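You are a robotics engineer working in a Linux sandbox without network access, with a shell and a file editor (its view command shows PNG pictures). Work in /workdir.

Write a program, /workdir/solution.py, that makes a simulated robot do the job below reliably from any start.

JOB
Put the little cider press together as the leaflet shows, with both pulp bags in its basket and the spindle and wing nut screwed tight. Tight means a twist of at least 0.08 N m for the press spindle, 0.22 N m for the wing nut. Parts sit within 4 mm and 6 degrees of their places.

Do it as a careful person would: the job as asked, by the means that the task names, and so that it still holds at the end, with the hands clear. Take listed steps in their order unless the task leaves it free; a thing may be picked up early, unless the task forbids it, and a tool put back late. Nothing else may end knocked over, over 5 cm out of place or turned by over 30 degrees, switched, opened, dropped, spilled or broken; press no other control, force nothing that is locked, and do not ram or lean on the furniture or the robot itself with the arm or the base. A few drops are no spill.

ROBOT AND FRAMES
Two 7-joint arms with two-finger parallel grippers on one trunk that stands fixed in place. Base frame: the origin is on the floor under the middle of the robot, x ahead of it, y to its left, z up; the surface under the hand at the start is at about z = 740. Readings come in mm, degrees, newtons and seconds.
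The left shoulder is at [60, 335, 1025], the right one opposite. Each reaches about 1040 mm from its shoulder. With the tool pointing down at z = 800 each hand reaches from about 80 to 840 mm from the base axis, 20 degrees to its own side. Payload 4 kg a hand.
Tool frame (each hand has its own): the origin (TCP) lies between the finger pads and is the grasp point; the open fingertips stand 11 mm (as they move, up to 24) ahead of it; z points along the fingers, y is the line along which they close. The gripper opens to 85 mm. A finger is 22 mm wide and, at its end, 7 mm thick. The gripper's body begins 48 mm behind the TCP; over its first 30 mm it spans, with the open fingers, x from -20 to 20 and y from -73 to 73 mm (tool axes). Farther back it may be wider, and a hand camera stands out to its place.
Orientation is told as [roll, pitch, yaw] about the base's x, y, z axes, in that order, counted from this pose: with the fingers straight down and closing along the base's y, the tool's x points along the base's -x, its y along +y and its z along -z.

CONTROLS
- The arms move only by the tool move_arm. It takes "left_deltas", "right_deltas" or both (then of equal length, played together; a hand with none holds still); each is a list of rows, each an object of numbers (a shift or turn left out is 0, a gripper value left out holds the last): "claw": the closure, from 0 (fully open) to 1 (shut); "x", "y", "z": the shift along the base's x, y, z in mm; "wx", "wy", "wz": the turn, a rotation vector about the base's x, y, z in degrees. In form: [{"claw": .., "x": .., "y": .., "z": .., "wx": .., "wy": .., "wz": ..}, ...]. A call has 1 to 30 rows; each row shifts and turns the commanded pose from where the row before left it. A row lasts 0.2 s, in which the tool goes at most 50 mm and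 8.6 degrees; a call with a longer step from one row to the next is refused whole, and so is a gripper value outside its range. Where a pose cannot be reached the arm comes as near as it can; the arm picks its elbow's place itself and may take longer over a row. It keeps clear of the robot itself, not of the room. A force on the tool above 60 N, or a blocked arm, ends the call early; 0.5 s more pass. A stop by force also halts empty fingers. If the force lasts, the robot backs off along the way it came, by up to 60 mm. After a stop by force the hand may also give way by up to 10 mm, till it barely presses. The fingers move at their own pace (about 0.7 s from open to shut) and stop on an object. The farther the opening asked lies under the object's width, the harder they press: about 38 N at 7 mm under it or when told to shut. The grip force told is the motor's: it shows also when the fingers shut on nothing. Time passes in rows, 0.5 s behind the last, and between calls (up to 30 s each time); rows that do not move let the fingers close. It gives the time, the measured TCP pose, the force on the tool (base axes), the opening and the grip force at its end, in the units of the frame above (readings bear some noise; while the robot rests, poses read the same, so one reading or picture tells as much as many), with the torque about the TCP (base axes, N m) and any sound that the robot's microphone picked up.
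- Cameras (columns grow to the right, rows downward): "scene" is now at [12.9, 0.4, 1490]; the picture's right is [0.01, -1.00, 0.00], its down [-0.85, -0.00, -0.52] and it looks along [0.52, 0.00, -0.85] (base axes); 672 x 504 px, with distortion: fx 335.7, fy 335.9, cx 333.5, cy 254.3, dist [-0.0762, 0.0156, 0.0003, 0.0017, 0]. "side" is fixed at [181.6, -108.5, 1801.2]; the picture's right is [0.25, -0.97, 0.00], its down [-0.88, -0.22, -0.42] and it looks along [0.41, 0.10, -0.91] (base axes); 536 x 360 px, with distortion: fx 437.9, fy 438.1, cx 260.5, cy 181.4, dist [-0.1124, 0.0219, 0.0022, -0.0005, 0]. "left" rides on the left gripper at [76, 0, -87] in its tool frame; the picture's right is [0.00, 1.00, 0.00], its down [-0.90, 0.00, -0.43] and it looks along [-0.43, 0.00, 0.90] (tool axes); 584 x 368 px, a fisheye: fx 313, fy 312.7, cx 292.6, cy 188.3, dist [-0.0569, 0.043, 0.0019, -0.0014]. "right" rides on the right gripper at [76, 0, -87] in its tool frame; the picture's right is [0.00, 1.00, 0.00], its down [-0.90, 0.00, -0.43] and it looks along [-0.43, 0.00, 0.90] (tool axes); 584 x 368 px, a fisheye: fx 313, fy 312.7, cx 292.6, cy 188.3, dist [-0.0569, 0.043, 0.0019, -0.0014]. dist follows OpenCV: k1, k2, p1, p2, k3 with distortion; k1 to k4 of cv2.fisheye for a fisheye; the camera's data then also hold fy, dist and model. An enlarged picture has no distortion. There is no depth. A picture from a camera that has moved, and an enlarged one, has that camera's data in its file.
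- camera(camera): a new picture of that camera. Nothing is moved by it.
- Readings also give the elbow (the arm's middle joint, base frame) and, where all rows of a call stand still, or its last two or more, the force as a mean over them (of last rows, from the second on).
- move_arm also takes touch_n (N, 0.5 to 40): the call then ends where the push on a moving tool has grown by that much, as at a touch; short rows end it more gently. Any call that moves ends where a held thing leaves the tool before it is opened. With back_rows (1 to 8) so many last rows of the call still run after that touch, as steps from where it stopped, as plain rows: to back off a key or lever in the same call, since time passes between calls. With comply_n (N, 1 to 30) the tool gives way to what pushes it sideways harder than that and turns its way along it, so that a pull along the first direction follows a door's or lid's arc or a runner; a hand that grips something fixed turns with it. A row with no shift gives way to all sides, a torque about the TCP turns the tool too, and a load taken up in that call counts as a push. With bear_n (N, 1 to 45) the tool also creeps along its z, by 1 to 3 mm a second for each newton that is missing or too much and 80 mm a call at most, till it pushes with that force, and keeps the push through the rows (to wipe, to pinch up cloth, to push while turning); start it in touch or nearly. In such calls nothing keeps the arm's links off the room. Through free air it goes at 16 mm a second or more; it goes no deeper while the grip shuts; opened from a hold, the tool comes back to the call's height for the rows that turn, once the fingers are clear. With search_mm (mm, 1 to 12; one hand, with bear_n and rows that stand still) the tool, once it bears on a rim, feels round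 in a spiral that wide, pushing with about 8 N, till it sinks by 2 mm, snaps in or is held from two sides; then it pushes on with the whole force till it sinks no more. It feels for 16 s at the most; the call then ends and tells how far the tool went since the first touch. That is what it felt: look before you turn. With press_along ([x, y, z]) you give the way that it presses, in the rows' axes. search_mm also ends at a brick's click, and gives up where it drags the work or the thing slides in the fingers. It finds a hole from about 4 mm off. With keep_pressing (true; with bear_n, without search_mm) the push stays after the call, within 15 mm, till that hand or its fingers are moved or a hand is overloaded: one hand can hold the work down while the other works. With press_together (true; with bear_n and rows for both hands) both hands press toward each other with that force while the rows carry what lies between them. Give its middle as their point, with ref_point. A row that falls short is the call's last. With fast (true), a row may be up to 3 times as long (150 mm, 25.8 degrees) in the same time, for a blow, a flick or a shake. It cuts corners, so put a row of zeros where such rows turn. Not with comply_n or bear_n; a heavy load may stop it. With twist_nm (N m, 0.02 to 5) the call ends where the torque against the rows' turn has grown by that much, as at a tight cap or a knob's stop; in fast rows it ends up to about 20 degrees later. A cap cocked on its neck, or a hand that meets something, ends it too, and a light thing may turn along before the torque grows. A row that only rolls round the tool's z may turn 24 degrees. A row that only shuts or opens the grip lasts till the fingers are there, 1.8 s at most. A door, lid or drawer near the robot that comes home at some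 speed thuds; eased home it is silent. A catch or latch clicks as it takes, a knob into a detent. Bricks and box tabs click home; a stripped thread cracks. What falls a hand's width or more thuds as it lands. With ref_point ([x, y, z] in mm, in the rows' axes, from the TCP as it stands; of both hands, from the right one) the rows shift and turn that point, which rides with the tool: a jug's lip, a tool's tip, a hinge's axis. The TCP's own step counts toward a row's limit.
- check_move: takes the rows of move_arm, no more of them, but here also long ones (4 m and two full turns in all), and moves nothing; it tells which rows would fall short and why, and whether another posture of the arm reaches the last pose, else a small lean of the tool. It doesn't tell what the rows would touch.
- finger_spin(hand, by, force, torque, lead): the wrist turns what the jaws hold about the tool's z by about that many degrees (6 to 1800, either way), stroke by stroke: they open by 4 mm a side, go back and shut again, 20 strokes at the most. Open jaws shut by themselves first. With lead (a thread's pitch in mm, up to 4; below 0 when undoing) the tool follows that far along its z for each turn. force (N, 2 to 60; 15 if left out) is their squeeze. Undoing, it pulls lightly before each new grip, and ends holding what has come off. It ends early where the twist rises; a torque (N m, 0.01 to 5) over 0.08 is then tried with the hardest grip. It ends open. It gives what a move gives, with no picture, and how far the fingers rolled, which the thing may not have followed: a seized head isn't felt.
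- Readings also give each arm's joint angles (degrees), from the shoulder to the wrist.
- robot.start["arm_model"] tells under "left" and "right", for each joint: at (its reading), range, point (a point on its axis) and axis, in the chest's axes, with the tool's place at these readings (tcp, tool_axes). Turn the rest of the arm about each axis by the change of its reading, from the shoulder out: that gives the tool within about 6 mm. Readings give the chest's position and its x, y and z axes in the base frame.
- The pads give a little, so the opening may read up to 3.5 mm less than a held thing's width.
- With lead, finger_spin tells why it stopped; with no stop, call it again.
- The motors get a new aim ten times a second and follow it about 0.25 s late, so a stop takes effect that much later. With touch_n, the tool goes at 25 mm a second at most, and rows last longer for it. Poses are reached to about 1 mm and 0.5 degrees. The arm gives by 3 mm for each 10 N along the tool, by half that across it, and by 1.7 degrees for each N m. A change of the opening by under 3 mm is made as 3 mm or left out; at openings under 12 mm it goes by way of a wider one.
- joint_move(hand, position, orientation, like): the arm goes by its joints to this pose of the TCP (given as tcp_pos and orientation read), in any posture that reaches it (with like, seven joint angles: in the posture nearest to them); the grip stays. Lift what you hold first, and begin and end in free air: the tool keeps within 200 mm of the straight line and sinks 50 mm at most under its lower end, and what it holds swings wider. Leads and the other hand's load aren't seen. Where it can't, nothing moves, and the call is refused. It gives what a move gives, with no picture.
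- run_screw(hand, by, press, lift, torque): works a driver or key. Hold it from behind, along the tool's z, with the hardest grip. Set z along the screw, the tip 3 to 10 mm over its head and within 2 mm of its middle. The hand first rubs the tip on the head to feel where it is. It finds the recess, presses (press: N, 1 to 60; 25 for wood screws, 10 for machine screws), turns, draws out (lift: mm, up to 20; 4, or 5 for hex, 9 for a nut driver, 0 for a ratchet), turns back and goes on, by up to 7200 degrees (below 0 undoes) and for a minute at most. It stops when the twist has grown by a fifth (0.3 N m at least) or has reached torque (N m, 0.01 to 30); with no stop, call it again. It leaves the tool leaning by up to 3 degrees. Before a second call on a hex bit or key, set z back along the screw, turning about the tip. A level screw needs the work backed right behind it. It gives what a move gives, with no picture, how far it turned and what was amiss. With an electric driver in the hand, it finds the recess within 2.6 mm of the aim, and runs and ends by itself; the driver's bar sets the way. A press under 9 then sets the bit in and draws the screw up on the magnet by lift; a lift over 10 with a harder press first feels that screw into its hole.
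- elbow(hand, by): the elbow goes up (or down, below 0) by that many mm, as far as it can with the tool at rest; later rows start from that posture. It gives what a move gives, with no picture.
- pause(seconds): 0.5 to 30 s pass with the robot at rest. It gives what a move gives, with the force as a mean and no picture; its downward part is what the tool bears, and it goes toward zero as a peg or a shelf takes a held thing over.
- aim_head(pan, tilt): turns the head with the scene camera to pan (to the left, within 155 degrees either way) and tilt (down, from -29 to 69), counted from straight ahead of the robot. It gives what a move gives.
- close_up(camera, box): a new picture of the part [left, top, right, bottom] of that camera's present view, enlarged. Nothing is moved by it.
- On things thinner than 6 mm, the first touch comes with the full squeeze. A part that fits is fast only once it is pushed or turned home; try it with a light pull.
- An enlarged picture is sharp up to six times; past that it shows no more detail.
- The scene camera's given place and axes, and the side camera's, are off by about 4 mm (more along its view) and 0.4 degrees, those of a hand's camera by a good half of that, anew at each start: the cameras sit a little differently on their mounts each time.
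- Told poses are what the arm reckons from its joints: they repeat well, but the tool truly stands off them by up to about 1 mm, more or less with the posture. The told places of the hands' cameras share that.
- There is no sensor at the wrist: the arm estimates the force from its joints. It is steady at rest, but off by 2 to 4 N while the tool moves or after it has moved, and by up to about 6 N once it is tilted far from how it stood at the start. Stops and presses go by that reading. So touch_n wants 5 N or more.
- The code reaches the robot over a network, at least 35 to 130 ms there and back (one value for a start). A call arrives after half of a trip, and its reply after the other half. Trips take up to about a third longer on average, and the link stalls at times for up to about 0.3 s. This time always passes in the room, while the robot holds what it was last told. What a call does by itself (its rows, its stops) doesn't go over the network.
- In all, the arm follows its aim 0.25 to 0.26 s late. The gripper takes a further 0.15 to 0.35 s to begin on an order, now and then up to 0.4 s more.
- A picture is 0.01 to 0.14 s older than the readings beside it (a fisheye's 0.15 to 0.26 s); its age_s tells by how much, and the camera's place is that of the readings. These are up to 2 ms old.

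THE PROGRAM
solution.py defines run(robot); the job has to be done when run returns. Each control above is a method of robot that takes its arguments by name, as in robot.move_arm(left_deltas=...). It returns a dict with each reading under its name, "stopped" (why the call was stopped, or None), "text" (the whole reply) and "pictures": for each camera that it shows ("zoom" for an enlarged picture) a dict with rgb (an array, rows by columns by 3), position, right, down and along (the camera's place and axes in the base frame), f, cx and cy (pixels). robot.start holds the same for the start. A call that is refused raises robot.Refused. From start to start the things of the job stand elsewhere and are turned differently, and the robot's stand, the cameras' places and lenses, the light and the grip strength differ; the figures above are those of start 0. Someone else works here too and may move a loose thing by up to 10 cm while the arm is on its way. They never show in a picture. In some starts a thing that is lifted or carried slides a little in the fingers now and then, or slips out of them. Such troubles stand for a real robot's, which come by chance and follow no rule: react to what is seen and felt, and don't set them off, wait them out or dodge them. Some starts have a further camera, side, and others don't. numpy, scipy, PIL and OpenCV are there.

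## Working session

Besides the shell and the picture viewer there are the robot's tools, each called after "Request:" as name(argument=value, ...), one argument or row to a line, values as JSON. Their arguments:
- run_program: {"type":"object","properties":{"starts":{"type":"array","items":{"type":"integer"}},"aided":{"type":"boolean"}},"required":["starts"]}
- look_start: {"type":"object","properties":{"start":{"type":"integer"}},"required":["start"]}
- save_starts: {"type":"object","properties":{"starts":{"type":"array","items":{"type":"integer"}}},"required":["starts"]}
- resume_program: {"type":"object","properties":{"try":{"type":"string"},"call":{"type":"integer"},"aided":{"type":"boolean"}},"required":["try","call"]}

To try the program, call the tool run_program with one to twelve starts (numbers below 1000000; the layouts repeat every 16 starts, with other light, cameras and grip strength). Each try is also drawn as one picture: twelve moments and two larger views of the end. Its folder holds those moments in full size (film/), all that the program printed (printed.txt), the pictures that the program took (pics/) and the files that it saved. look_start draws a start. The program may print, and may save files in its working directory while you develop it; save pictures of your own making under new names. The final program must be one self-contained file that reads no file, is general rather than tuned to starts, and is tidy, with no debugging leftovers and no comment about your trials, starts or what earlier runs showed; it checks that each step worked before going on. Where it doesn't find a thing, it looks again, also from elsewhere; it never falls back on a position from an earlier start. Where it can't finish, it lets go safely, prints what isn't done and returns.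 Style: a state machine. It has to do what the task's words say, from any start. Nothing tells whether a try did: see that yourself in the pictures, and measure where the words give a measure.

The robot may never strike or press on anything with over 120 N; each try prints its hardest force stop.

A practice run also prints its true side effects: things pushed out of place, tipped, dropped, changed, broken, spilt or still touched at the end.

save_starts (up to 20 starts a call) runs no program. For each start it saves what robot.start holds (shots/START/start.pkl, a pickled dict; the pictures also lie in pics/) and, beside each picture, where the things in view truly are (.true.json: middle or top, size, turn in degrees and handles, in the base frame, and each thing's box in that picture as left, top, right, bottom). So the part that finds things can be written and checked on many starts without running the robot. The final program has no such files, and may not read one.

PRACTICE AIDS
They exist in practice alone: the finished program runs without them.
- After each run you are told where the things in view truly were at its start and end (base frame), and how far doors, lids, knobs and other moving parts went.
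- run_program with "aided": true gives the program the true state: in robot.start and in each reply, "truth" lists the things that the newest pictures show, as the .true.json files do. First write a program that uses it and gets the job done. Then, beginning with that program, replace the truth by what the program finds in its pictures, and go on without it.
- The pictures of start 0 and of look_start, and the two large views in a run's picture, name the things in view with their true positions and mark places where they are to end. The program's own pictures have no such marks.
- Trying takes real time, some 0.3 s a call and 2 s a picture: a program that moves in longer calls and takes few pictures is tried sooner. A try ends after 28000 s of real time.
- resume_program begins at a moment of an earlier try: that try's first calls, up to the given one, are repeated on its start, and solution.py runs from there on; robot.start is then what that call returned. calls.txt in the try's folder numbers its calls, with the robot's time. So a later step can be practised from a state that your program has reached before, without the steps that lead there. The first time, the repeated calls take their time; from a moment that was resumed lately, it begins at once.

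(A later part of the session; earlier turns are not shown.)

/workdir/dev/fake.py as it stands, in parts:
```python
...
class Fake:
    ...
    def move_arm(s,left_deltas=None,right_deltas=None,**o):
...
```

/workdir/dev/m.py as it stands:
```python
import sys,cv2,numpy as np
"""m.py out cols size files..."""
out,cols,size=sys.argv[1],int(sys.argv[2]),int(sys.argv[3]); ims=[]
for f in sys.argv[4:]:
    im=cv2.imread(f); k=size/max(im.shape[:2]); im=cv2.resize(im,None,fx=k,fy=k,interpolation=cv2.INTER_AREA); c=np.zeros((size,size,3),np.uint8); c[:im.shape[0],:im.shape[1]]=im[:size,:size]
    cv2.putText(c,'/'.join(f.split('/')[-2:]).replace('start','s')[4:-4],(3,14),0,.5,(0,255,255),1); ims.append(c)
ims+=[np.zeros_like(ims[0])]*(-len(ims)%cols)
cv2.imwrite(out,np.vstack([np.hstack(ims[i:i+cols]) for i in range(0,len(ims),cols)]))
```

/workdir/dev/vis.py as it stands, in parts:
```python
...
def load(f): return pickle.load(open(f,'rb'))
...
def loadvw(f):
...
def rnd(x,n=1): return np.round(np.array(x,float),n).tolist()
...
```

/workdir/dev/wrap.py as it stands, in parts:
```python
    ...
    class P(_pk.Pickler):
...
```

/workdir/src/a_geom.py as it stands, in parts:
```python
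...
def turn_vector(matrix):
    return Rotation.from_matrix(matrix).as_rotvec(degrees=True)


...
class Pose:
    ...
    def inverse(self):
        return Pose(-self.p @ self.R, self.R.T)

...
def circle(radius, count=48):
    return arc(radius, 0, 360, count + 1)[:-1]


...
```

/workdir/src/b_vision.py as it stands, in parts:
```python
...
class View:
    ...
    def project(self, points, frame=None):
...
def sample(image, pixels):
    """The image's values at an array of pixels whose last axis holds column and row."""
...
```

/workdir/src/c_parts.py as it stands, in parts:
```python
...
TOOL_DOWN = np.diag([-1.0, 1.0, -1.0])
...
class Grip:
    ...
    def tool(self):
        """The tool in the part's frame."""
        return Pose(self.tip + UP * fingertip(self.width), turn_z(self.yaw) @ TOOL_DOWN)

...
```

```bash
cd /workdir && ls runs/023_start8 runs/023_start2 | head -120; cat runs/023_start8/printed.txt | cut -c1-220
```

```text
runs/023_start2:
calls.txt
film
film.png
pics
printed.txt
solution.py
st0000_SURVEY.pk
st0010_CALIBRATE.pk
st0041_PULL_PAN.pk
st0050_RECOVER.pk
st0051_SURVEY.pk
st0061_FIND_PAN.pk
st0063_CHOOSE.pk
st0063_RECOVER.pk
st0064_SURVEY.pk
st0073_FIND_PAN.pk
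st0075_CHOOSE.pk
st0075_RECOVER.pk
st0076_SURVEY.pk
st0085_FIND_PAN.pk
st0087_CHOOSE.pk
st0087_RECOVER.pk
st0088_SURVEY.pk
st0097_FIND_PAN.pk
st0099_CHOOSE.pk
st0099_RECOVER.pk
st0100_SURVEY.pk
st0109_FIND_PAN.pk
st0111_CHOOSE.pk
st0111_RECOVER.pk
st0112_SURVEY.pk
st0121_FIND_PAN.pk
st0123_CHOOSE.pk
st0123_RECOVER.pk
st0124_SURVEY.pk
st0133_FIND_PAN.pk
st0135_CHOOSE.pk
st0135_RECOVER.pk
st0136_SURVEY.pk
st0145_FIND_PAN.pk
st0147_CHOOSE.pk
st0147_FINISH.pk
st0147_GIVE_UP.pk
v0010_survey.png
v0010_survey.vw
v0012_pan.png
v0012_pan.vw
v0015_pan.png
v0015_pan.vw
v0018_pan.png
v0018_pan.vw
v0021_pan.png
v0021_pan.vw
v0024_pan.png
v0024_pan.vw
v0035_pan.png
v0035_pan.vw
v0038_pan.png
v0038_pan.vw
v0041_pan.png
v0041_pan.vw
v0061_survey.png
v0061_survey.vw
v0063_pan.png
v0063_pan.vw
v0073_survey.png
v0073_survey.vw
v0075_pan.png
v0075_pan.vw
v0085_survey.png
v0085_survey.vw
v0087_pan.png
v0087_pan.vw
v0097_survey.png
v0097_survey.vw
v0099_pan.png
v0099_pan.vw
v0109_survey.png
v0109_survey.vw
v0111_pan.png
v0111_pan.vw
v0121_survey.png
v0121_survey.vw
v0123_pan.png
v0123_pan.vw
v0133_survey.png
v0133_survey.vw
v0135_pan.png
v0135_pan.vw
v0145_survey.png
v0145_survey.vw
v0147_pan.png
v0147_pan.vw

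runs/023_start8:
calls.txt
film
film.png
pics
printed.txt
solution.py
st0000_SURVEY.pk
st0010_CALIBRATE.pk
st0039_CHOOSE.pk
st0039_PICK.pk
st0039_PULL_PAN.pk
st0049_SEAT.pk
st0100_RECOVER.pk
st0101_SURVEY.pk
st0111_FIND_PAN.pk
st0113_SEAT.pk
st0154_RECOVER.pk
st0155_SURVEY.pk
st0165_FIND_PAN.pk
st0167_SEAT.pk
st0223_RECOVER.pk
st0224_SURVEY.pk
st0234_FIND_PAN.pk
st0236_SEAT.pk
#0 t0 r0 SURVEY 
      survey pan 1.63, rack 1.90, lp bag 1.84, lp bag 1.81, holder 1.57, hoop 1.70, board 1.80, board 1.78, block 1.66, block 1.60, ng nut 1.53, washer 1.36
#10 t7 r17 CALIBRATE 
      #12 pan (592.5 104.2 734.7 yaw -15.7 tilt 0.0) q0.94
      #15 pan (590.7 105.8 735.7 yaw -15.7 tilt 0.0) q0.80
      #18 pan (587.3 107.1 735.3 yaw -15.8 tilt 0.0) q0.87
      #21 pan (586.2 103.6 734.6 yaw -15.8 tilt 0.0) q0.87
      #24 pan (589.1 101.6 734.9 yaw -15.8 tilt 0.0) q0.89
      #29 stop[l] stopped in row 7 (left hand): the force on the too F[0.2, 1.2, 1.2] T[0.01, 0.24, -0.02] z799.7 
      #35 pan (585.0 103.3 746.7 yaw -16.0 tilt 0.0) q0.95
      #37 pan (585.6 108.7 746.4 yaw -15.8 tilt 0.0) q0.84
      #39 pan (591.6 108.2 746.0 yaw -15.7 tilt 0.0) q0.90
      level 739.6 pan (589.2 104.5 739.6 yaw -15.3 tilt 0.0) shift [-2.9, -7.7, 0.0] mounts [[1.99, 0.68, -5.56, 0.26, -0.1, -0.48], [1.46, 1.65, 8.06, 0.18, -0.02, -0.4]]
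#39 t71 r89 PULL_PAN 
#39 t71 r89 PICK stave left (470.4 437.5 745.6 yaw 0.2 tilt 0.0)
      #43 find rack 1.71 (494.0 361.4 739.6 yaw 0.1 tilt 0.0)
      #44 sight [-0.4, -1.4, 0.0] [0.3, 0.4, 0.9] q0.69
      #49 load [0.2, 0.4, -0.1] [-0.9, 0.0, -0.8] q0.53 tried(0.53, 0.57)
#49 t94 r115 SEAT 
      #55 load [2.6, 13.7, -5.7] [1.1, -1.7, 1.4] q0.79 tried(0.54, 0.79)
      #56 look_at_pan [-0.2, 0.1, 0.0] [0.0, 0.0, 0.1] q0.96
      #62 load [-0.4, 0.9, -0.2] [0.1, 0.2, -0.5] q0.79 tried(0.79, 0.79)
      #63 look_at_pan [0.0, -0.1, 0.0] [0.0, 0.0, -0.0] q0.91
      #68 stop[l] stopped in row 6 (left hand): the force on the too F[0.8, -0.1, 2.0] T[0.07, 0.15, 0.09] z905.9 
      #69 stop[l] None F[-1.5, -2.5, 9.6] T[-0.01, 0.07, 0.01] z906.0 ['the left tool went since the first touch: [-1.1, 2.4, 0.1]']
      lower False [-0.0, 1.0, 11.6]
      #71 load [-0.5, -0.5, -0.3] [-0.4, 0.2, 0.1] q0.71 tried(0.71, 0.71)
      #72 look_at_pan [-0.2, 0.3, 0.0] [0.0, 0.0, -0.0] q0.96
      #78 load [-0.1, 1.6, 0.1] [1.1, 0.1, 0.2] q0.85 tried(0.85, 0.85)
      #79 look_at_pan [0.2, -0.2, 0.0] [0.0, 0.0, 0.0] q0.90
      #84 stop[l] stopped in row 6 (left hand): the force on the too F[1.3, 0.0, 1.9] T[0.19, 0.16, 0.07] z905.8 
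      #85 stop[l] None F[-1.1, -1.8, 8.0] T[-0.36, 0.08, -0.03] z905.4 ['the left tool went since the first touch: [-1.2, 2.0, -0.2]']
      lower False [0.2, 0.0, 10.5]
      #87 load [-0.3, 0.2, 0.2] [0.3, 0.1, -0.4] q0.68 tried(0.68, 0.68)
      #88 look_at_pan [0.2, 0.0, 0.0] [0.0, 0.0, -0.0] q0.95
      #94 load [-0.1, 1.2, 0.0] [0.6, 0.0, 0.2] q0.85 tried(0.85, 0.85)
      #95 look_at_pan [-0.2, 0.2, 0.0] [0.0, 0.0, 0.0] q0.95
      #98 stop[l] stopped in row 6 (left hand): the force on the too F[0.5, -0.8, 2.3] T[0.22, 0.06, 0.08] z906.1 
      #99 stop[l] None F[2.2, -3.1, 7.6] T[-0.41, -0.13, 0.01] z905.3 ['the left tool went since the first touch: [0.0, 0.5, -1.0]']
      lower False [-1.8, -0.8, 10.1]
Trouble while the robot puts the part into its seat: the stave does not go into its seat.
#100 t193 r276 RECOVER 
#101 t195 r279 SURVEY 
      survey pan 1.67, rack 1.90, lp bag 1.83, lp bag 1.82, holder 1.58, hoop 1.68, board 1.81, board 1.80, block 1.66, block 1.64, ng nut 1.54, washer 1.36
#111 t203 r302 FIND_PAN 
      #113 pan (589.5 104.2 739.6 yaw -15.2 tilt 0.0) q0.94
#113 t213 r315 SEAT 
      #117 load [-1.2, 0.9, 0.2] [1.1, 0.6, -0.1] q0.86 tried(0.86, 0.86)
      #118 look_at_pan [-0.7, 0.3, 0.0] [0.0, 0.0, -0.1] q0.94
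      #123 stop[l] stopped in row 6 (left hand): the force on the too F[0.6, 0.6, 1.6] T[0.11, 0.05, 0.05] z905.2 
      #124 stop[l] None F[0.4, -2.6, 8.1] T[0.0, 0.18, -0.04] z905.1 ['the left tool went since the first touch: [-1.5, 1.7, -0.2]']
      lower False [-0.7, 0.5, 9.9]
      #126 load [1.5, -2.9, -1.1] [-0.6, -0.8, 0.8] q0.7 tried(0.54, 0.7)
      #127 look_at_pan [0.1, 0.1, 0.0] [0.0, 0.0, 0.1] q0.93
      #132 load [0.5, 0.7, -0.1] [-0.2, -0.4, -0.6] q0.78 tried(0.78, 0.78)
      #133 look_at_pan [0.0, 0.2, 0.0] [0.0, 0.0, 0.0] q0.95
      #138 stop[l] stopped in row 6 (left hand): the force on the too F[0.5, 1.4, 2.0] T[-0.16, 0.2, 0.11] z905.6 
      #139 stop[l] None F[3.9, 1.9, 7.4] T[-0.06, -0.08, -0.09] z904.8 ['the left tool went since the first touch: [-1.8, -1.4, -0.8]']
      lower False [0.1, -1.0, 9.0]
      #141 load [-0.3, 0.2, -0.1] [-0.2, 0.2, -0.2] q0.7 tried(0.7, 0.72)
      #142 look_at_pan [-0.1, -0.2, 0.0] [0.0, 0.0, -0.1] q0.93
      #148 load [0.2, 1.1, -0.2] [-0.0, -0.1, -0.3] q0.77 tried(0.77, 0.77)
      #149 look_at_pan [0.3, -0.0, 0.0] [0.0, 0.0, 0.1] q0.95
      #152 stop[l] stopped in row 6 (left hand): the force on the too F[-0.4, 0.5, 2.4] T[0.06, -0.02, 0.05] z905.3 
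      #153 stop[l] None F[2.9, -1.7, 9.3] T[-0.07, 0.07, 0.02] z904.8 ['the left tool went since the first touch: [-2.3, -0.3, -0.7]']
      lower False [-0.6, -2.0, 9.0]
Trouble while the robot puts the part into its seat: the stave does not go into its seat.
#154 t302 r458 RECOVER 
#155 t304 r461 SURVEY 
      survey pan 1.67, rack 1.90, lp bag 1.83, lp bag 1.81, holder 1.58, hoop 1.69, board 1.82, board 1.80, block 1.67, block 1.60, ng nut 1.53, washer 1.36
#165 t312 r482 FIND_PAN 
      #167 pan (589.2 104.2 739.6 yaw -15.3 tilt 0.0) q0.92
#167 t322 r495 SEAT 
      #171 load [-0.8, 2.6, 0.3] [1.8, 0.4, 0.2] q0.84 tried(0.84, 0.84)
      #172 look_at_pan [-0.4, 0.4, 0.0] [0.0, 0.0, 0.1] q0.92
      #177 stop[l] stopped in row 6 (left hand): the force on the too F[0.4, 1.4, 1.8] T[-0.06, 0.13, 0.08] z904.5 
      #178 stop[l] None F[1.2, -2.2, 8.4] T[-0.27, 0.0, -0.01] z904.2 ['the left tool went since the first touch: [-0.8, 1.9, -0.2]']
      lower False [0.2, 0.1, 8.3]
      #180 load [0.4, -0.6, 0.1] [-0.2, -0.1, 0.1] q0.63 tried(0.63, 0.67)
      #181 look_at_pan [0.2, 0.3, 0.0] [0.0, 0.0, 0.0] q0.91
      #187 load [0.2, 0.4, -0.1] [-0.3, -0.1, -0.2] q0.85 tried(0.85, 0.85)
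      #188 look_at_pan [-0.3, -0.0, 0.0] [0.0, 0.0, 0.0] q0.95
      #193 load [-0.8, 1.8, 0.3] [1.4, 0.3, -0.1] q0.85 tried(0.85, 0.85)
      #194 look_at_pan [0.1, 0.1, 0.0] [0.0, 0.0, -0.0] q0.93
      #199 stop[l] stopped in row 6 (left hand): the force on the too F[1.7, -0.3, 2.3] T[0.14, 0.22, 0.17] z904.5 
      #200 stop[l] None F[1.0, -2.5, 9.2] T[-0.24, 0.37, 0.1] z904.2 ['the left tool went since the first touch: [-1.2, 1.5, -0.2]']
      lower False [-0.9, -1.7, 8.2]
      #202 load [0.2, 1.1, -0.1] [0.7, -0.1, 0.1] q0.59 tried(0.59, 0.61)
      #203 look_at_pan [0.1, -0.1, 0.0] [0.0, 0.0, -0.0] q0.91
      #209 load [-0.4, 0.3, 0.1] [0.5, 0.2, 0.2] q0.84 tried(0.84, 0.84)
      #210 look_at_pan [-0.1, -0.1, 0.0] [0.0, 0.0, 0.0] q0.95
      #215 load [0.3, 1.9, 0.1] [1.3, -0.1, 0.1] q0.84 tried(0.84, 0.84)
      #216 look_at_pan [-0.1, 0.2, 0.0] [0.0, 0.0, -0.0] q0.95
      #221 stop[l] stopped in row 6 (left hand): the force on the too F[0.8, -0.5, 1.8] T[0.02, 0.13, 0.05] z904.4 
      #222 stop[l] None F[-0.1, -3.0, 10.0] T[-0.31, -0.06, -0.04] z904.2 ['the left tool went since the first touch: [-1.2, 1.2, -0.2]']
      lower False [-0.1, -1.0, 7.4]
Trouble while the robot puts the part into its seat: the stave does not go into its seat.
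#223 t423 r662 RECOVER 
#224 t425 r665 SURVEY 
      survey pan 1.67, rack 1.90, lp bag 1.83, lp bag 1.81, holder 1.58, hoop 1.70, board 1.81, board 1.80, block 1.67, block 1.57, ng nut 1.52, washer 1.36
#234 t433 r687 FIND_PAN 
      #236 pan (589.9 103.8 739.6 yaw -15.3 tilt 0.0) q0.92
#236 t443 r702 SEAT 
      #240 load [-0.8, 1.7, 0.2] [1.3, 0.4, 0.2] q0.84 tried(0.84, 0.84)
      #241 look_at_pan [-1.2, 0.7, 0.0] [0.0, 0.0, 0.1] q0.94
      #246 stop[l] stopped in row 6 (left hand): the force on the too F[0.3, -1.3, 2.6] T[0.17, 0.02, 0.01] z904.0 
      #247 stop[l] None F[4.6, -0.2, 7.7] T[0.09, 0.21, -0.07] z904.2 ['the left tool went since the first touch: [-2.6, -1.3, 0.0]']
      lower False [-0.6, -2.6, 7.3]
      #249 load [4.0, 8.6, -1.9] [6.5, -2.4, -0.3] q0.77 tried(0.6, 0.77)
      #250 look_at_pan [0.2, -0.0, 0.0] [0.0, 0.0, -0.1] q0.94
      #256 load [0.5, 1.6, 0.0] [0.7, -0.4, -0.7] q0.71 tried(0.71, 0.71)
      #257 look_at_pan [-0.1, 0.3, 0.0] [0.0, 0.0, -0.0] q0.91
      #262 load [0.2, 0.3, 0.1] [0.1, -0.1, -0.3] q0.68 tried(0.68, 0.7)
      #263 look_at_pan [0.2, -0.0, 0.0] [0.0, 0.0, -0.0] q0.88
      #269 stop[l] stopped in row 6 (left hand): the force on the too F[0.8, 1.7, 2.2] T[-0.08, -0.02, 0.09] z903.9 
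      lower True [0.7, 0.1, 4.0]
#272 t498 r793 CHECK 
      #274 check [-0.8, -3.2, -1.7] [-1.7, 0.8, 1.0] q0.67
#274 t499 r796 PICK stave left (521.3 436.5 745.6 yaw 0.1 tilt 0.0)
pan (589.2 105.0 739.6 yaw -15.3 tilt 0.0) calls 274 t 499.3 real 796
```

```bash
cd /workdir && cat runs/023_start2/printed.txt | cut -c1-220; cat runs/023_start2/calls.txt | cut -c1-200 | sed -n 30,70p
```

```text
#0 t0 r0 SURVEY 
      survey pan 1.76, rack 1.82, lp bag 1.88, lp bag 1.83, holder 1.79, hoop 1.61, board 1.72, board 1.70, block 1.62, block 1.61, ng nut 1.42, washer 1.40
#10 t7 r17 CALIBRATE 
      #12 pan (692.3 80.0 741.0 yaw 82.4 tilt 0.0) q0.95
      #15 pan (690.8 81.6 739.8 yaw 82.2 tilt 0.0) q0.91
      #18 pan (689.0 81.9 740.7 yaw 82.2 tilt 0.0) q0.96
      #21 pan (688.1 79.0 739.6 yaw 82.1 tilt 0.0) q0.87
      #24 pan (690.0 78.1 740.0 yaw 82.2 tilt 0.0) q0.92
      #29 stop[l] stopped in row 9 (left hand): the force on the too F[-1.7, 0.1, 1.7] T[0.03, -0.14, 0.01] z799.8 
      #35 pan (689.8 80.3 742.4 yaw 82.4 tilt 0.0) q0.94
      #38 pan (688.1 80.6 742.2 yaw 82.4 tilt 0.0) q0.91
      #41 pan (688.6 80.6 743.1 yaw 82.5 tilt 0.0) q0.87
      level 739.5 pan (690.1 80.2 739.5 yaw 83.1 tilt 0.0) shift [8.3, 0.5, 0.0] mounts [[-0.23, -0.49, -0.39, 0.36, 0.29, -0.78], [1.56, 0.82, 2.9, 0.58, -0.25, 0.17]]
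#41 t71 r84 PULL_PAN 
      #46 stop[l] stopped in row 8 (left hand): the force on the too F[-1.9, 0.5, 2.1] T[-0.1, -0.14, 0.05] z800.0 
      #50 stop[l] stopped in row 4 (left hand): the force on the too F[-0.3, 0.1, -0.3] T[-0.11, 0.1, -0.07] z812.3 
Trouble while the robot draws the pan within easy reach: the left hand is held back.
#50 t97 r113 RECOVER 
#51 t99 r115 SURVEY 
      survey pan 1.67, pan 1.71, rack 1.83, lp bag 1.89, lp bag 1.83, holder 1.77, hoop 1.58, board 1.74, board 1.70, block 1.65, block 1.64, ng nut 1.43, washer 1.40
#61 t108 r134 FIND_PAN 
      #63 pan (660.3 84.7 739.5 yaw 82.8 tilt 0.0) q0.97
Trouble while the robot chooses the next part and the way to take it: no hand can take the stave.
#63 t118 r160 RECOVER 
#64 t136 r175 SURVEY 
      survey pan 1.73, rack 1.83, lp bag 1.89, lp bag 1.84, holder 1.74, hoop 1.60, board 1.73, board 1.72, block 1.64, block 1.61, ng nut 1.43, washer 1.40
#73 t142 r189 FIND_PAN 
      #75 pan (660.0 84.6 739.5 yaw 82.8 tilt 0.0) q0.98
Trouble while the robot chooses the next part and the way to take it: no hand can take the stave.
#75 t152 r215 RECOVER 
#76 t171 r229 SURVEY 
      survey pan 1.74, rack 1.84, lp bag 1.89, lp bag 1.84, holder 1.71, hoop 1.59, board 1.71, board 1.69, block 1.64, block 1.61, ng nut 1.41, washer 1.40
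#85 t177 r244 FIND_PAN 
      #87 pan (660.0 84.5 739.5 yaw 82.8 tilt 0.0) q0.97
Trouble while the robot chooses the next part and the way to take it: no hand can take the stave.
#87 t187 r270 RECOVER 
#88 t206 r284 SURVEY 
      survey pan 1.72, rack 1.84, lp bag 1.88, lp bag 1.83, holder 1.72, hoop 1.58, board 1.74, board 1.73, block 1.65, block 1.60, ng nut 1.43, washer 1.40
#97 t212 r300 FIND_PAN 
      #99 pan (660.2 84.8 739.5 yaw 82.9 tilt 0.0) q0.97
Trouble while the robot chooses the next part and the way to take it: no hand can take the stave.
#99 t221 r326 RECOVER 
#100 t240 r342 SURVEY 
      survey pan 1.72, rack 1.84, lp bag 1.89, lp bag 1.83, holder 1.74, hoop 1.59, board 1.75, board 1.72, block 1.65, block 1.60, ng nut 1.41, washer 1.39
#109 t246 r355 FIND_PAN 
      #111 pan (660.1 84.3 739.5 yaw 82.8 tilt 0.0) q0.97
Trouble while the robot chooses the next part and the way to take it: no hand can take the stave.
#111 t256 r382 RECOVER 
#112 t276 r399 SURVEY 
      survey pan 1.73, rack 1.83, lp bag 1.88, lp bag 1.83, holder 1.72, hoop 1.59, board 1.74, board 1.73, block 1.65, block 1.64, ng nut 1.42, washer 1.40
#121 t282 r413 FIND_PAN 
      #123 pan (660.1 84.8 739.5 yaw 82.8 tilt 0.0) q0.97
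Trouble while the robot chooses the next part and the way to take it: no hand can take the stave.
#123 t292 r440 RECOVER 
#124 t312 r456 SURVEY 
      survey pan 1.74, rack 1.83, lp bag 1.89, lp bag 1.84, holder 1.73, hoop 1.59, board 1.76, board 1.73, block 1.64, block 1.59, ng nut 1.45, washer 1.40
#133 t317 r471 FIND_PAN 
      #135 pan (659.8 84.5 739.5 yaw 82.9 tilt 0.0) q0.97
Trouble while the robot chooses the next part and the way to take it: no hand can take the stave.
#135 t328 r498 RECOVER 
#136 t348 r514 SURVEY 
      survey pan 1.73, rack 1.83, lp bag 1.89, lp bag 1.84, holder 1.72, hoop 1.58, board 1.74, board 1.72, block 1.67, block 1.66, ng nut 1.42, washer 1.40
#145 t354 r530 FIND_PAN 
      #147 pan (660.5 84.7 739.5 yaw 82.8 tilt 0.0) q0.95
Trouble while the robot chooses the next part and the way to take it: no hand can take the stave.
#147 t364 r557 GIVE_UP 
#147 t364 r557 FINISH 
Not done: stave, stave, stave, stave, stave, stave, stave, stave, hoop, spindle, pulp bag, pulp bag, board, board, block, block, washer, wing nut.
pan (660.5 84.7 739.5 yaw 82.8 tilt 0.0) calls 148 t 387.3 real 575
30 48.6 s move_arm
31 50.7 s move_arm
32 51.9 s move_arm
33 56.8 s move_arm
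34 62.3 s move_arm
35 62.3 s close_up
36 65.3 s move_arm
37 66.3 s move_arm
38 66.4 s close_up
39 67.6 s move_arm
40 71.0 s move_arm
41 71.0 s close_up
42 77.1 s move_arm
43 83.6 s move_arm
44 85.0 s move_arm
45 87.0 s move_arm
46 89.1 s move_arm
47 89.9 s move_arm
48 94.3 s move_arm
49 95.3 s move_arm
50 96.7 s move_arm
51 98.7 s move_arm
52 100.1 s move_arm
53 106.5 s move_arm
54 107.6 s aim_head
55 107.7 s camera
56 107.8 s close_up
57 107.9 s close_up
58 108.0 s close_up
59 108.1 s close_up
60 108.2 s close_up
61 108.2 s close_up
62 117.6 s move_arm
63 117.7 s close_up
64 136.4 s move_arm
65 141.3 s move_arm
66 142.3 s aim_head
67 142.4 s camera
68 142.5 s close_up
69 142.6 s close_up
70 142.7 s close_up
```

```bash
cd /workdir && python3 dev/m.py /tmp/m.png 3 560 runs/023_start8/v0044_sight.png runs/023_start8/v0049_load.png runs/023_start8/v0055_load.png runs/023_start8/v0056_look_at_pan.png runs/023_start8/v0062_load.png runs/023_start8/v0274_check.png
```

```text
(no output)
```

View /tmp/m.png

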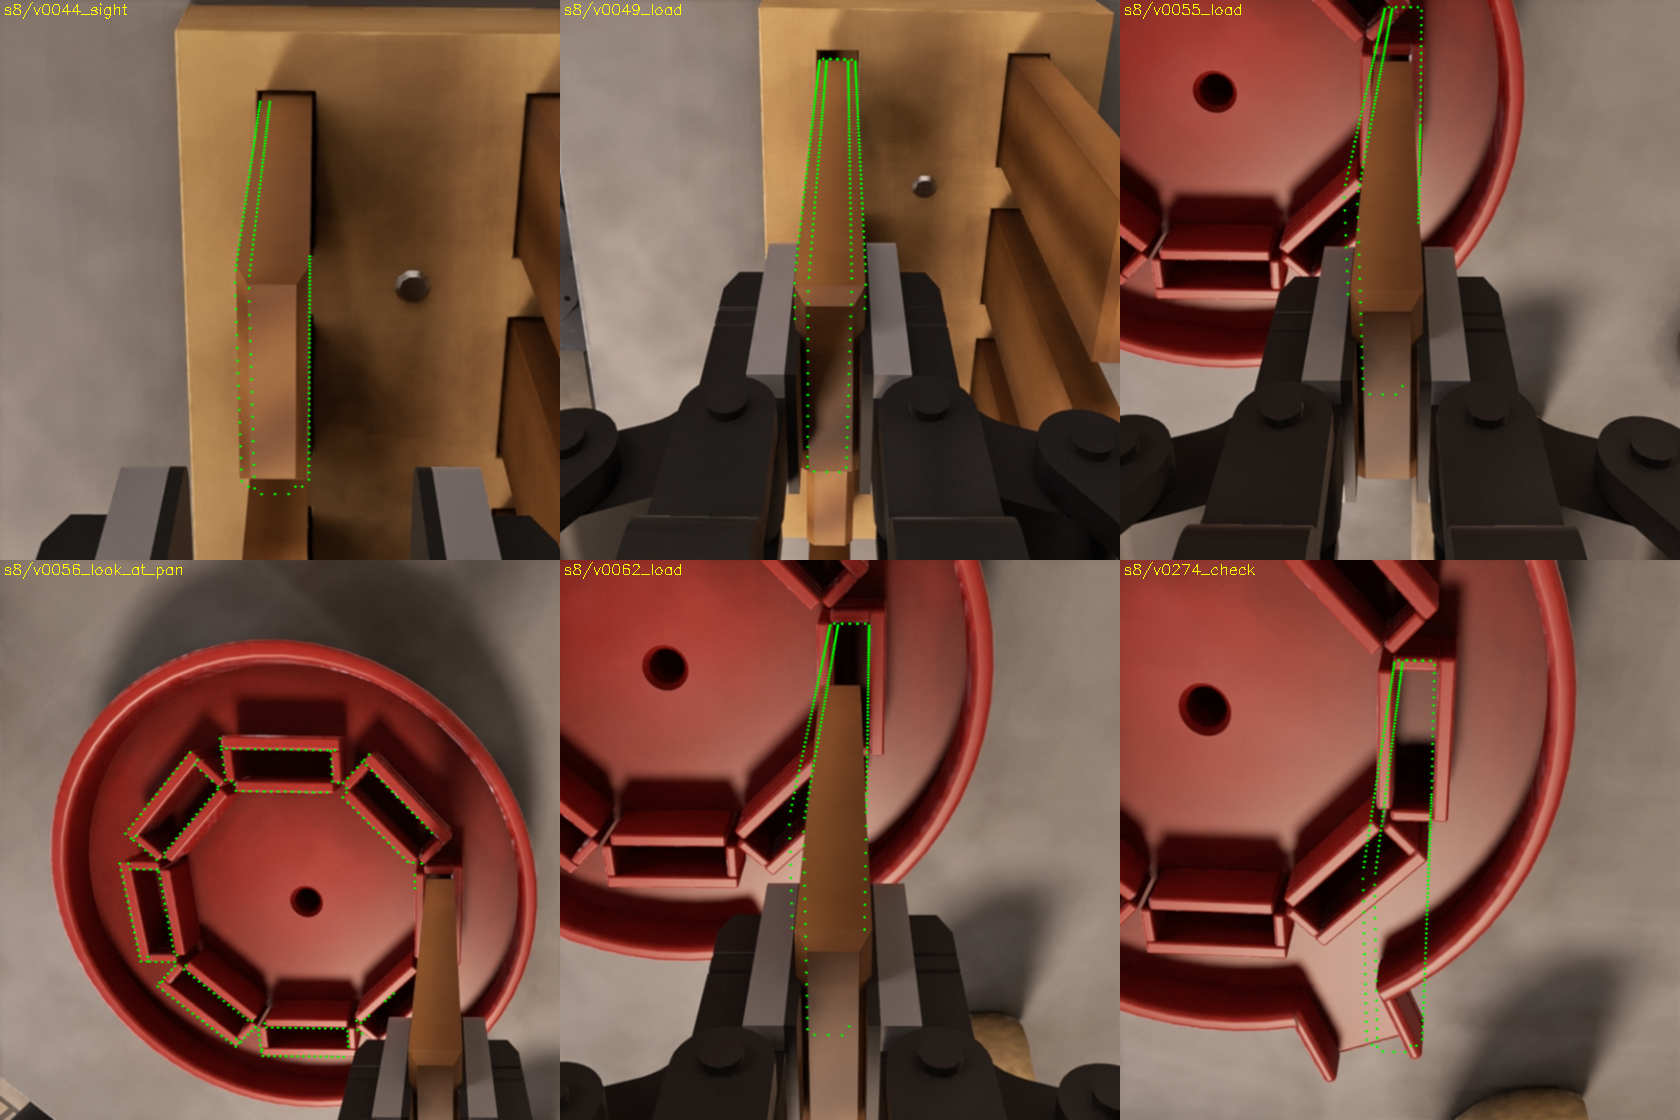

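```bash
cd /workdir && cp -r src /tmp/src_bak2 && cat > /tmp/q1.py <<'E'
exec(open('/workdir/dev/vis.py').read())
v,b=loadvw('/workdir/runs/023_start8/v0055_load.vw'); v0,b0=loadvw('/workdir/runs/023_start8/v0049_load.vw')
hold=v0.tool.inverse()*b0[0][1]; print(rnd(hold.p,2),rnd(turn_vector(hold.R@TOOL_DOWN),2),v.rgb.shape,v.focal,v.middle,v0.focal,v0.middle)
print(rnd((v.tool.inverse()*v.told).R,4),rnd((v0.tool.inverse()*v0.told).R,4))
pose=v.tool*hold
# near face rectified, top face rectified
def face(P,org,a,b,ra,rb,sc=10):
    u,w=np.meshgrid(np.arange(*ra,1/sc),np.arange(*rb,1/sc))
    im=sample(v.rgb,v.project(P(np.array(org)+u[...,None]*np.array(a)+w[...,None]*np.array(b))))[:,:,::-1]
    im=np.clip(im*1.6,0,255).astype(np.uint8).copy()
    for x in np.arange(ra[0],ra[1],2):
        for y in np.arange(rb[0],rb[1],2): cv2.circle(im,(int((x-ra[0])*sc),int((y-rb[0])*sc)),1 if (x%10 or y%10) else 2,(0,255,0),-1)
    return im
s=np.sign(pose.inverse()(v.eye)[1]); print(s)
a=face(pose,(0,17*s,0),(1,0,0),(0,0,1),(-12,12),(-10,30),16); c=face(pose,(0,17*s,0),(1,0,0),(0,0,1),(-12,12),(90,130),16); d=face(pose,(0,0,118),(1,0,0),(0,-s,0),(-12,12),(-20,20),16)
cv2.imwrite('/tmp/m.png',np.hstack([a,c,d]))
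E
timeout 100 python3 /tmp/q1.py
```

```text
[-0.33, 0.21, 112.55] [1.09, -1.08, -89.23] (584, 584, 3) [794.6 794.6] [289.1 184.1] [781.8 781.8] [292.2 181.1]
[[-0.0, -0.9027, -0.4302], [1.0, 0.0, -0.0], [-0.0, -0.4302, 0.9027]] [[-0.0, -0.9027, -0.4302], [1.0, 0.0, 0.0], [0.0, -0.4302, 0.9027]]
1.0
```

View /tmp/m.png

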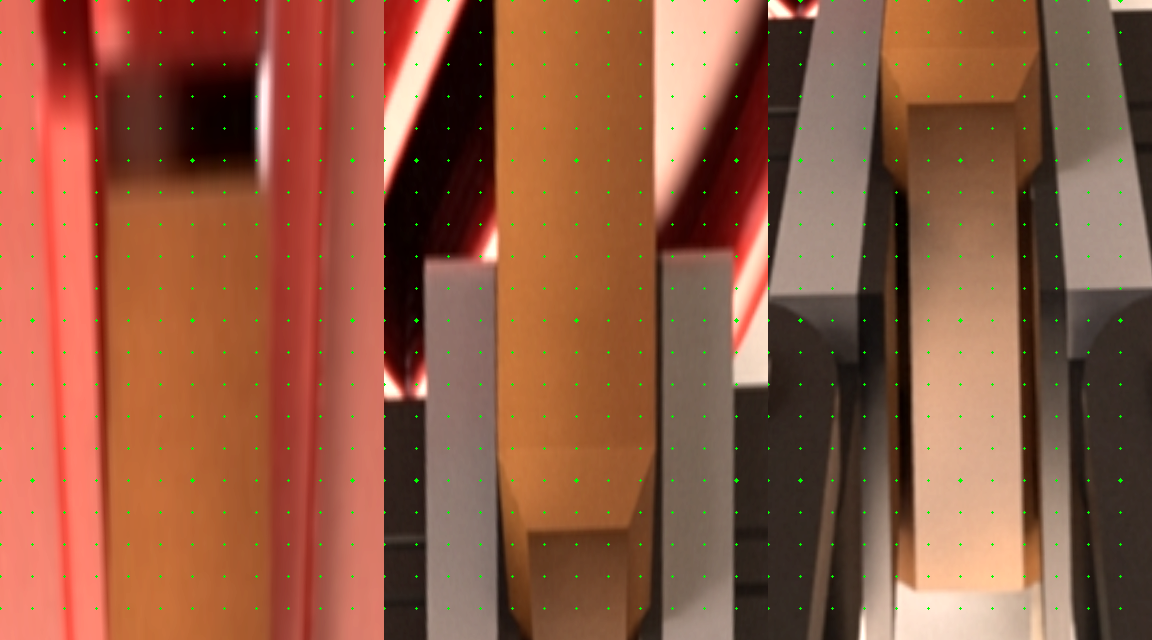

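```bash
cd /workdir && python3 - <<'E'
import json
t=json.load(open('shots/2/pics/000_scene.true.json'))
for x in t['things'][:3]+t['things'][-3:]: print(x)
print([k for k in t if k!='things'])
E
ls runs/023_start2/film; cat > /tmp/x.py <<'E'
def run(robot):
    import numpy as np
    def show(r): print(r['t'],r['left_tcp_pos'],r['left_orientation'],r['left_wrist_force'],r['left_wrist_torque'],r['left_opening'],r['stopped'],[ (t['centre'],t['yaw'],t['tilt']) for t in r.get('truth',[]) if 'pan' in t['name']])
    show(robot.start)
    show(robot.pause(seconds=0.5))
    r=robot.camera(camera='left'); print([ (t['centre'],t['yaw'],t['tilt']) for t in r.get('truth',[]) if 'pan' in t['name']])
    r=robot.camera(camera='scene')
    show(robot.move_arm(left_deltas=[{'x':4.6,'y':-1.9}]*4+[{'x':0}]*2))
    r=robot.camera(camera='left'); print([ (t['centre'],t['yaw'],t['tilt']) for t in r.get('truth',[]) if 'pan' in t['name']])
E
cp /tmp/x.py solution.py
```

```text
{'name': 'cider press pan', 'centre': [701.0, 79.0, 767.0], 'size': [188.0, 212.0, 54.0], 'yaw': 82.0, 'tilt': 0, 'foot_top_z': [740.0, 794.0], 'box': [299, 163, 363, 223]}
{'name': 'oak stave', 'centre': [516.0, 385.0, 805.0], 'size': [34.0, 10.0, 118.0], 'yaw': -90.0, 'tilt': 0, 'foot_top_z': [746.0, 864.0], 'box': [197, 211, 222, 238]}
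{'name': 'oak stave', 'centre': [516.0, 335.0, 805.0], 'size': [34.0, 10.0, 118.0], 'yaw': -90.0, 'tilt': 0, 'foot_top_z': [746.0, 864.0], 'box': [216, 212, 240, 238]}
{'name': 'pulp bag', 'centre': [704.0, -425.0, 792.0], 'size': [36.0, 84.0, 104.0], 'yaw': -73.0, 'tilt': 0, 'foot_top_z': [740.0, 844.0], 'box': [487, 184, 519, 220]}
{'name': 'half round board', 'centre': [530.0, -320.0, 753.0], 'size': [47.0, 94.0, 27.0], 'yaw': 65.0, 'tilt': 0, 'foot_top_z': [740.0, 767.0], 'box': [461, 243, 484, 272]}
{'name': 'pressing block', 'centre': [639.0, -182.0, 752.0], 'size': [56.0, 22.0, 24.0], 'yaw': 84.0, 'tilt': 0, 'foot_top_z': [740.0, 764.0], 'box': [408, 212, 430, 225]}
['time_s']
00_0s.png
01_18s.png
02_41s.png
03_62s.png
04_84s.png
05_107s.png
06_136s.png
07_177s.png
08_212s.png
09_276s.png
10_348s.png
11_387s.png
```

Request:
resume_program(
  try="023_start2",
  call=48,
  aided=true,
)

```text
start 2: the program ran to its end; ended at 97 s after 5 calls; force stops 0; side effects: cp pan is still touched; picture: runs/024_start2/film.png
truly, at the start (base frame, mm): cider press pan middle [701.0, 79.0, 767.0], turned 82.0 degrees; oak stave middle [516.0, 385.0, 805.0], turned -90.0 degrees; oak stave middle [516.0, 335.0, 805.0], turned -90.0 degrees; oak stave middle [516.0, 285.0, 805.0], turned -90.0 degrees; oak stave middle [516.0, 235.0, 805.0], turned -90.0 degrees; oak stave middle [571.0, 385.0, 805.0], turned -90.0 degrees; oak stave middle [571.0, 335.0, 805.0], turned -90.0 degrees; oak stave middle [571.0, 285.0, 805.0], turned -90.0 degrees; oak stave middle [571.0, 235.0, 805.0], turned -90.0 degrees; basket hoop middle [695.0, 393.0, 749.0], turned -97.0 degrees; pulp bag middle [834.0, -113.0, 792.0], turned 175.0 degrees; half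 round board middle [721.0, -110.0, 753.0], turned -72.0 degrees; pressing block middle [715.0, -342.0, 752.0], turned 45.0 degrees; pulp bag middle [704.0, -425.0, 792.0], turned -73.0 degrees; half round board middle [530.0, -320.0, 753.0], turned 65.0 degrees; pressing block middle [639.0, -182.0, 752.0], turned 84.0 degrees
truly, at the end (base frame, mm): cider press pan middle [672.0, 84.0, 767.0], turned 82.0 degrees; oak stave middle [516.0, 385.0, 805.0], turned -90.0 degrees; oak stave middle [516.0, 335.0, 805.0], turned -90.0 degrees; oak stave middle [516.0, 285.0, 805.0], turned -90.0 degrees; oak stave middle [516.0, 235.0, 805.0], turned -90.0 degrees; oak stave middle [571.0, 385.0, 805.0], turned -90.0 degrees; oak stave middle [571.0, 335.0, 805.0], turned -90.0 degrees; oak stave middle [571.0, 285.0, 805.0], turned -90.0 degrees; oak stave middle [571.0, 235.0, 805.0], turned -90.0 degrees; basket hoop middle [695.0, 393.0, 749.0], turned -97.0 degrees; pulp bag middle [834.0, -113.0, 792.0], turned 175.0 degrees; half round board middle [721.0, -110.0, 753.0], turned -72.0 degrees; pressing block middle [715.0, -342.0, 752.0], turned 45.0 degrees; pulp bag middle [704.0, -425.0, 792.0], turned -73.0 degrees; half round board middle [530.0, -320.0, 753.0], turned 65.0 degrees; pressing block middle [639.0, -182.0, 752.0], turned 84.0 degrees
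94.3 [621.0, 90.0, 812.6] [2.8, -0.4, -96.8] [21.7, -2.5, 5.0] [-0.12, -0.56, 0.05] 0.0 None [([673.0, 84.0, 767.0], 82.0, 0)]
95.4 [620.1, 90.4, 812.4] [2.5, -0.4, -96.8] [21.5, -2.2, 4.4] [-0.14, -0.54, 0.08] 0.0 None [([672.0, 84.0, 767.0], 82.0, 0)]
[([672.0, 84.0, 767.0], 82.0, 0)]
97.4 [623.9, 85.6, 811.7] [-0.1, 0.2, -97.0] [-6.2, 5.4, 12.0] [-0.27, 0.01, 0.03] 0.0 None [([672.0, 84.0, 767.0], 82.0, 0)]
[([672.0, 84.0, 767.0], 82.0, 0)]
```

```bash
cd /workdir && cat > solution.py <<'E'
def run(robot):
    import numpy as np
    def show(r): print(r['t'],r['left_tcp_pos'],r['left_orientation'],r['left_wrist_force'],r['left_wrist_torque'],r['left_opening'],r['left_joint angles'],r['stopped'])
    show(robot.start)
    for i in range(6):
        show(robot.move_arm(left_deltas=[{'x':-4.6,'y':0.7}]*3+[{'x':0}],touch_n=40))
    r=robot.camera(camera='left'); print([ (t['centre'],t['yaw'],t['tilt']) for t in r.get('truth',[]) if 'pan' in t['name']])
    show(robot.move_arm(left_deltas=[{'x':4.6,'y':-.7}]*4+[{'x':0}]*2))
    show(robot.move_arm(left_deltas=[{'z':4.6}]*4+[{'x':0}]*2))
    r=robot.camera(camera='left'); print([ (t['centre'],t['yaw'],t['tilt']) for t in r.get('truth',[]) if 'pan' in t['name']])
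E
```

```text
(no output)
```

Request:
resume_program(
  try="023_start2",
  call=47,
  aided=true,
)

```text
start 2: the program ran to its end; ended at 102 s after 10 calls; force stops 0; side effects: none; picture: runs/025_start2/film.png
truly, at the start (base frame, mm): cider press pan middle [701.0, 79.0, 767.0], turned 82.0 degrees; oak stave middle [516.0, 385.0, 805.0], turned -90.0 degrees; oak stave middle [516.0, 335.0, 805.0], turned -90.0 degrees; oak stave middle [516.0, 285.0, 805.0], turned -90.0 degrees; oak stave middle [516.0, 235.0, 805.0], turned -90.0 degrees; oak stave middle [571.0, 385.0, 805.0], turned -90.0 degrees; oak stave middle [571.0, 335.0, 805.0], turned -90.0 degrees; oak stave middle [571.0, 285.0, 805.0], turned -90.0 degrees; oak stave middle [571.0, 235.0, 805.0], turned -90.0 degrees; basket hoop middle [695.0, 393.0, 749.0], turned -97.0 degrees; pulp bag middle [834.0, -113.0, 792.0], turned 175.0 degrees; half round board middle [721.0, -110.0, 753.0], turned -72.0 degrees; pressing block middle [715.0, -342.0, 752.0], turned 45.0 degrees; pulp bag middle [704.0, -425.0, 792.0], turned -73.0 degrees; half round board middle [530.0, -320.0, 753.0], turned 65.0 degrees; pressing block middle [639.0, -182.0, 752.0], turned 84.0 degrees
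truly, at the end (base frame, mm): cider press pan middle [673.0, 86.0, 767.0], turned 82.0 degrees; oak stave middle [516.0, 385.0, 805.0], turned -90.0 degrees; oak stave middle [516.0, 335.0, 805.0], turned -90.0 degrees; oak stave middle [516.0, 285.0, 805.0], turned -90.0 degrees; oak stave middle [516.0, 235.0, 805.0], turned -90.0 degrees; oak stave middle [571.0, 385.0, 805.0], turned -90.0 degrees; oak stave middle [571.0, 335.0, 805.0], turned -90.0 degrees; oak stave middle [571.0, 285.0, 805.0], turned -90.0 degrees; oak stave middle [571.0, 235.0, 805.0], turned -90.0 degrees; basket hoop middle [695.0, 393.0, 749.0], turned -97.0 degrees; pulp bag middle [834.0, -113.0, 792.0], turned 175.0 degrees; half round board middle [721.0, -110.0, 753.0], turned -72.0 degrees; pressing block middle [715.0, -342.0, 752.0], turned 45.0 degrees; pulp bag middle [704.0, -425.0, 792.0], turned -73.0 degrees; half round board middle [530.0, -320.0, 753.0], turned 65.0 degrees; pressing block middle [639.0, -182.0, 752.0], turned 84.0 degrees
89.9 [688.5, 79.8, 804.7] [0.1, -0.2, -97.1] [-0.5, 1.2, -0.1] [-0.38, -0.02, 0.02] 0.0 [17.1, 64.6, -13.9, 44.0, 13.0, 72.4, -110.0] None
91.3 [675.0, 83.2, 804.2] [0.1, -0.2, -97.1] [-1.4, 0.7, 0.2] [-0.13, -0.21, 0.04] 0.0 [16.7, 62.2, -13.9, 49.4, 13.0, 69.4, -110.8] None
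92.7 [661.2, 84.7, 804.4] [0.1, -0.2, -97.1] [-0.1, 0.6, 0.1] [-0.16, 0.03, 0.0] 0.0 [16.6, 60.1, -13.9, 54.4, 12.9, 66.7, -111.7] None
94.1 [655.3, 85.3, 803.9] [1.0, -0.3, -97.1] [14.2, -5.7, -5.2] [0.01, -0.26, -0.18] 0.0 [16.5, 58.4, -13.7, 58.1, 13.0, 63.7, -112.4] None
95.5 [643.7, 87.8, 809.2] [1.6, -0.3, -96.9] [17.3, -4.3, 1.4] [-0.14, -0.13, -0.14] 0.0 [16.5, 56.0, -13.5, 62.5, 13.0, 61.2, -113.2] None
96.8 [634.5, 89.1, 812.4] [2.3, -0.4, -96.9] [22.4, -5.4, 3.2] [-0.15, -0.38, 0.1] 0.0 [16.6, 54.1, -13.3, 66.2, 13.0, 58.7, -114.0] None
98.2 [620.8, 92.1, 812.3] [2.6, -0.4, -96.9] [22.5, -4.2, 4.7] [-0.13, -0.34, -0.01] 0.0 [16.6, 52.2, -13.1, 70.3, 13.0, 56.3, -114.7] None
[([673.0, 86.0, 767.0], 82.0, 0)]
100.1 [623.3, 91.2, 811.9] [-0.2, 0.0, -97.1] [-6.4, 3.4, 12.2] [0.02, 0.29, 0.01] 0.0 [16.7, 54.6, -13.3, 65.1, 12.2, 61.8, -113.3] None
101.9 [624.5, 90.3, 822.0] [0.0, 0.0, -97.0] [-1.7, 0.4, -0.5] [-0.2, -0.38, -0.13] 0.0 [16.8, 53.9, -13.2, 64.6, 11.9, 62.8, -113.2] None
[([673.0, 86.0, 767.0], 82.0, 0)]
```

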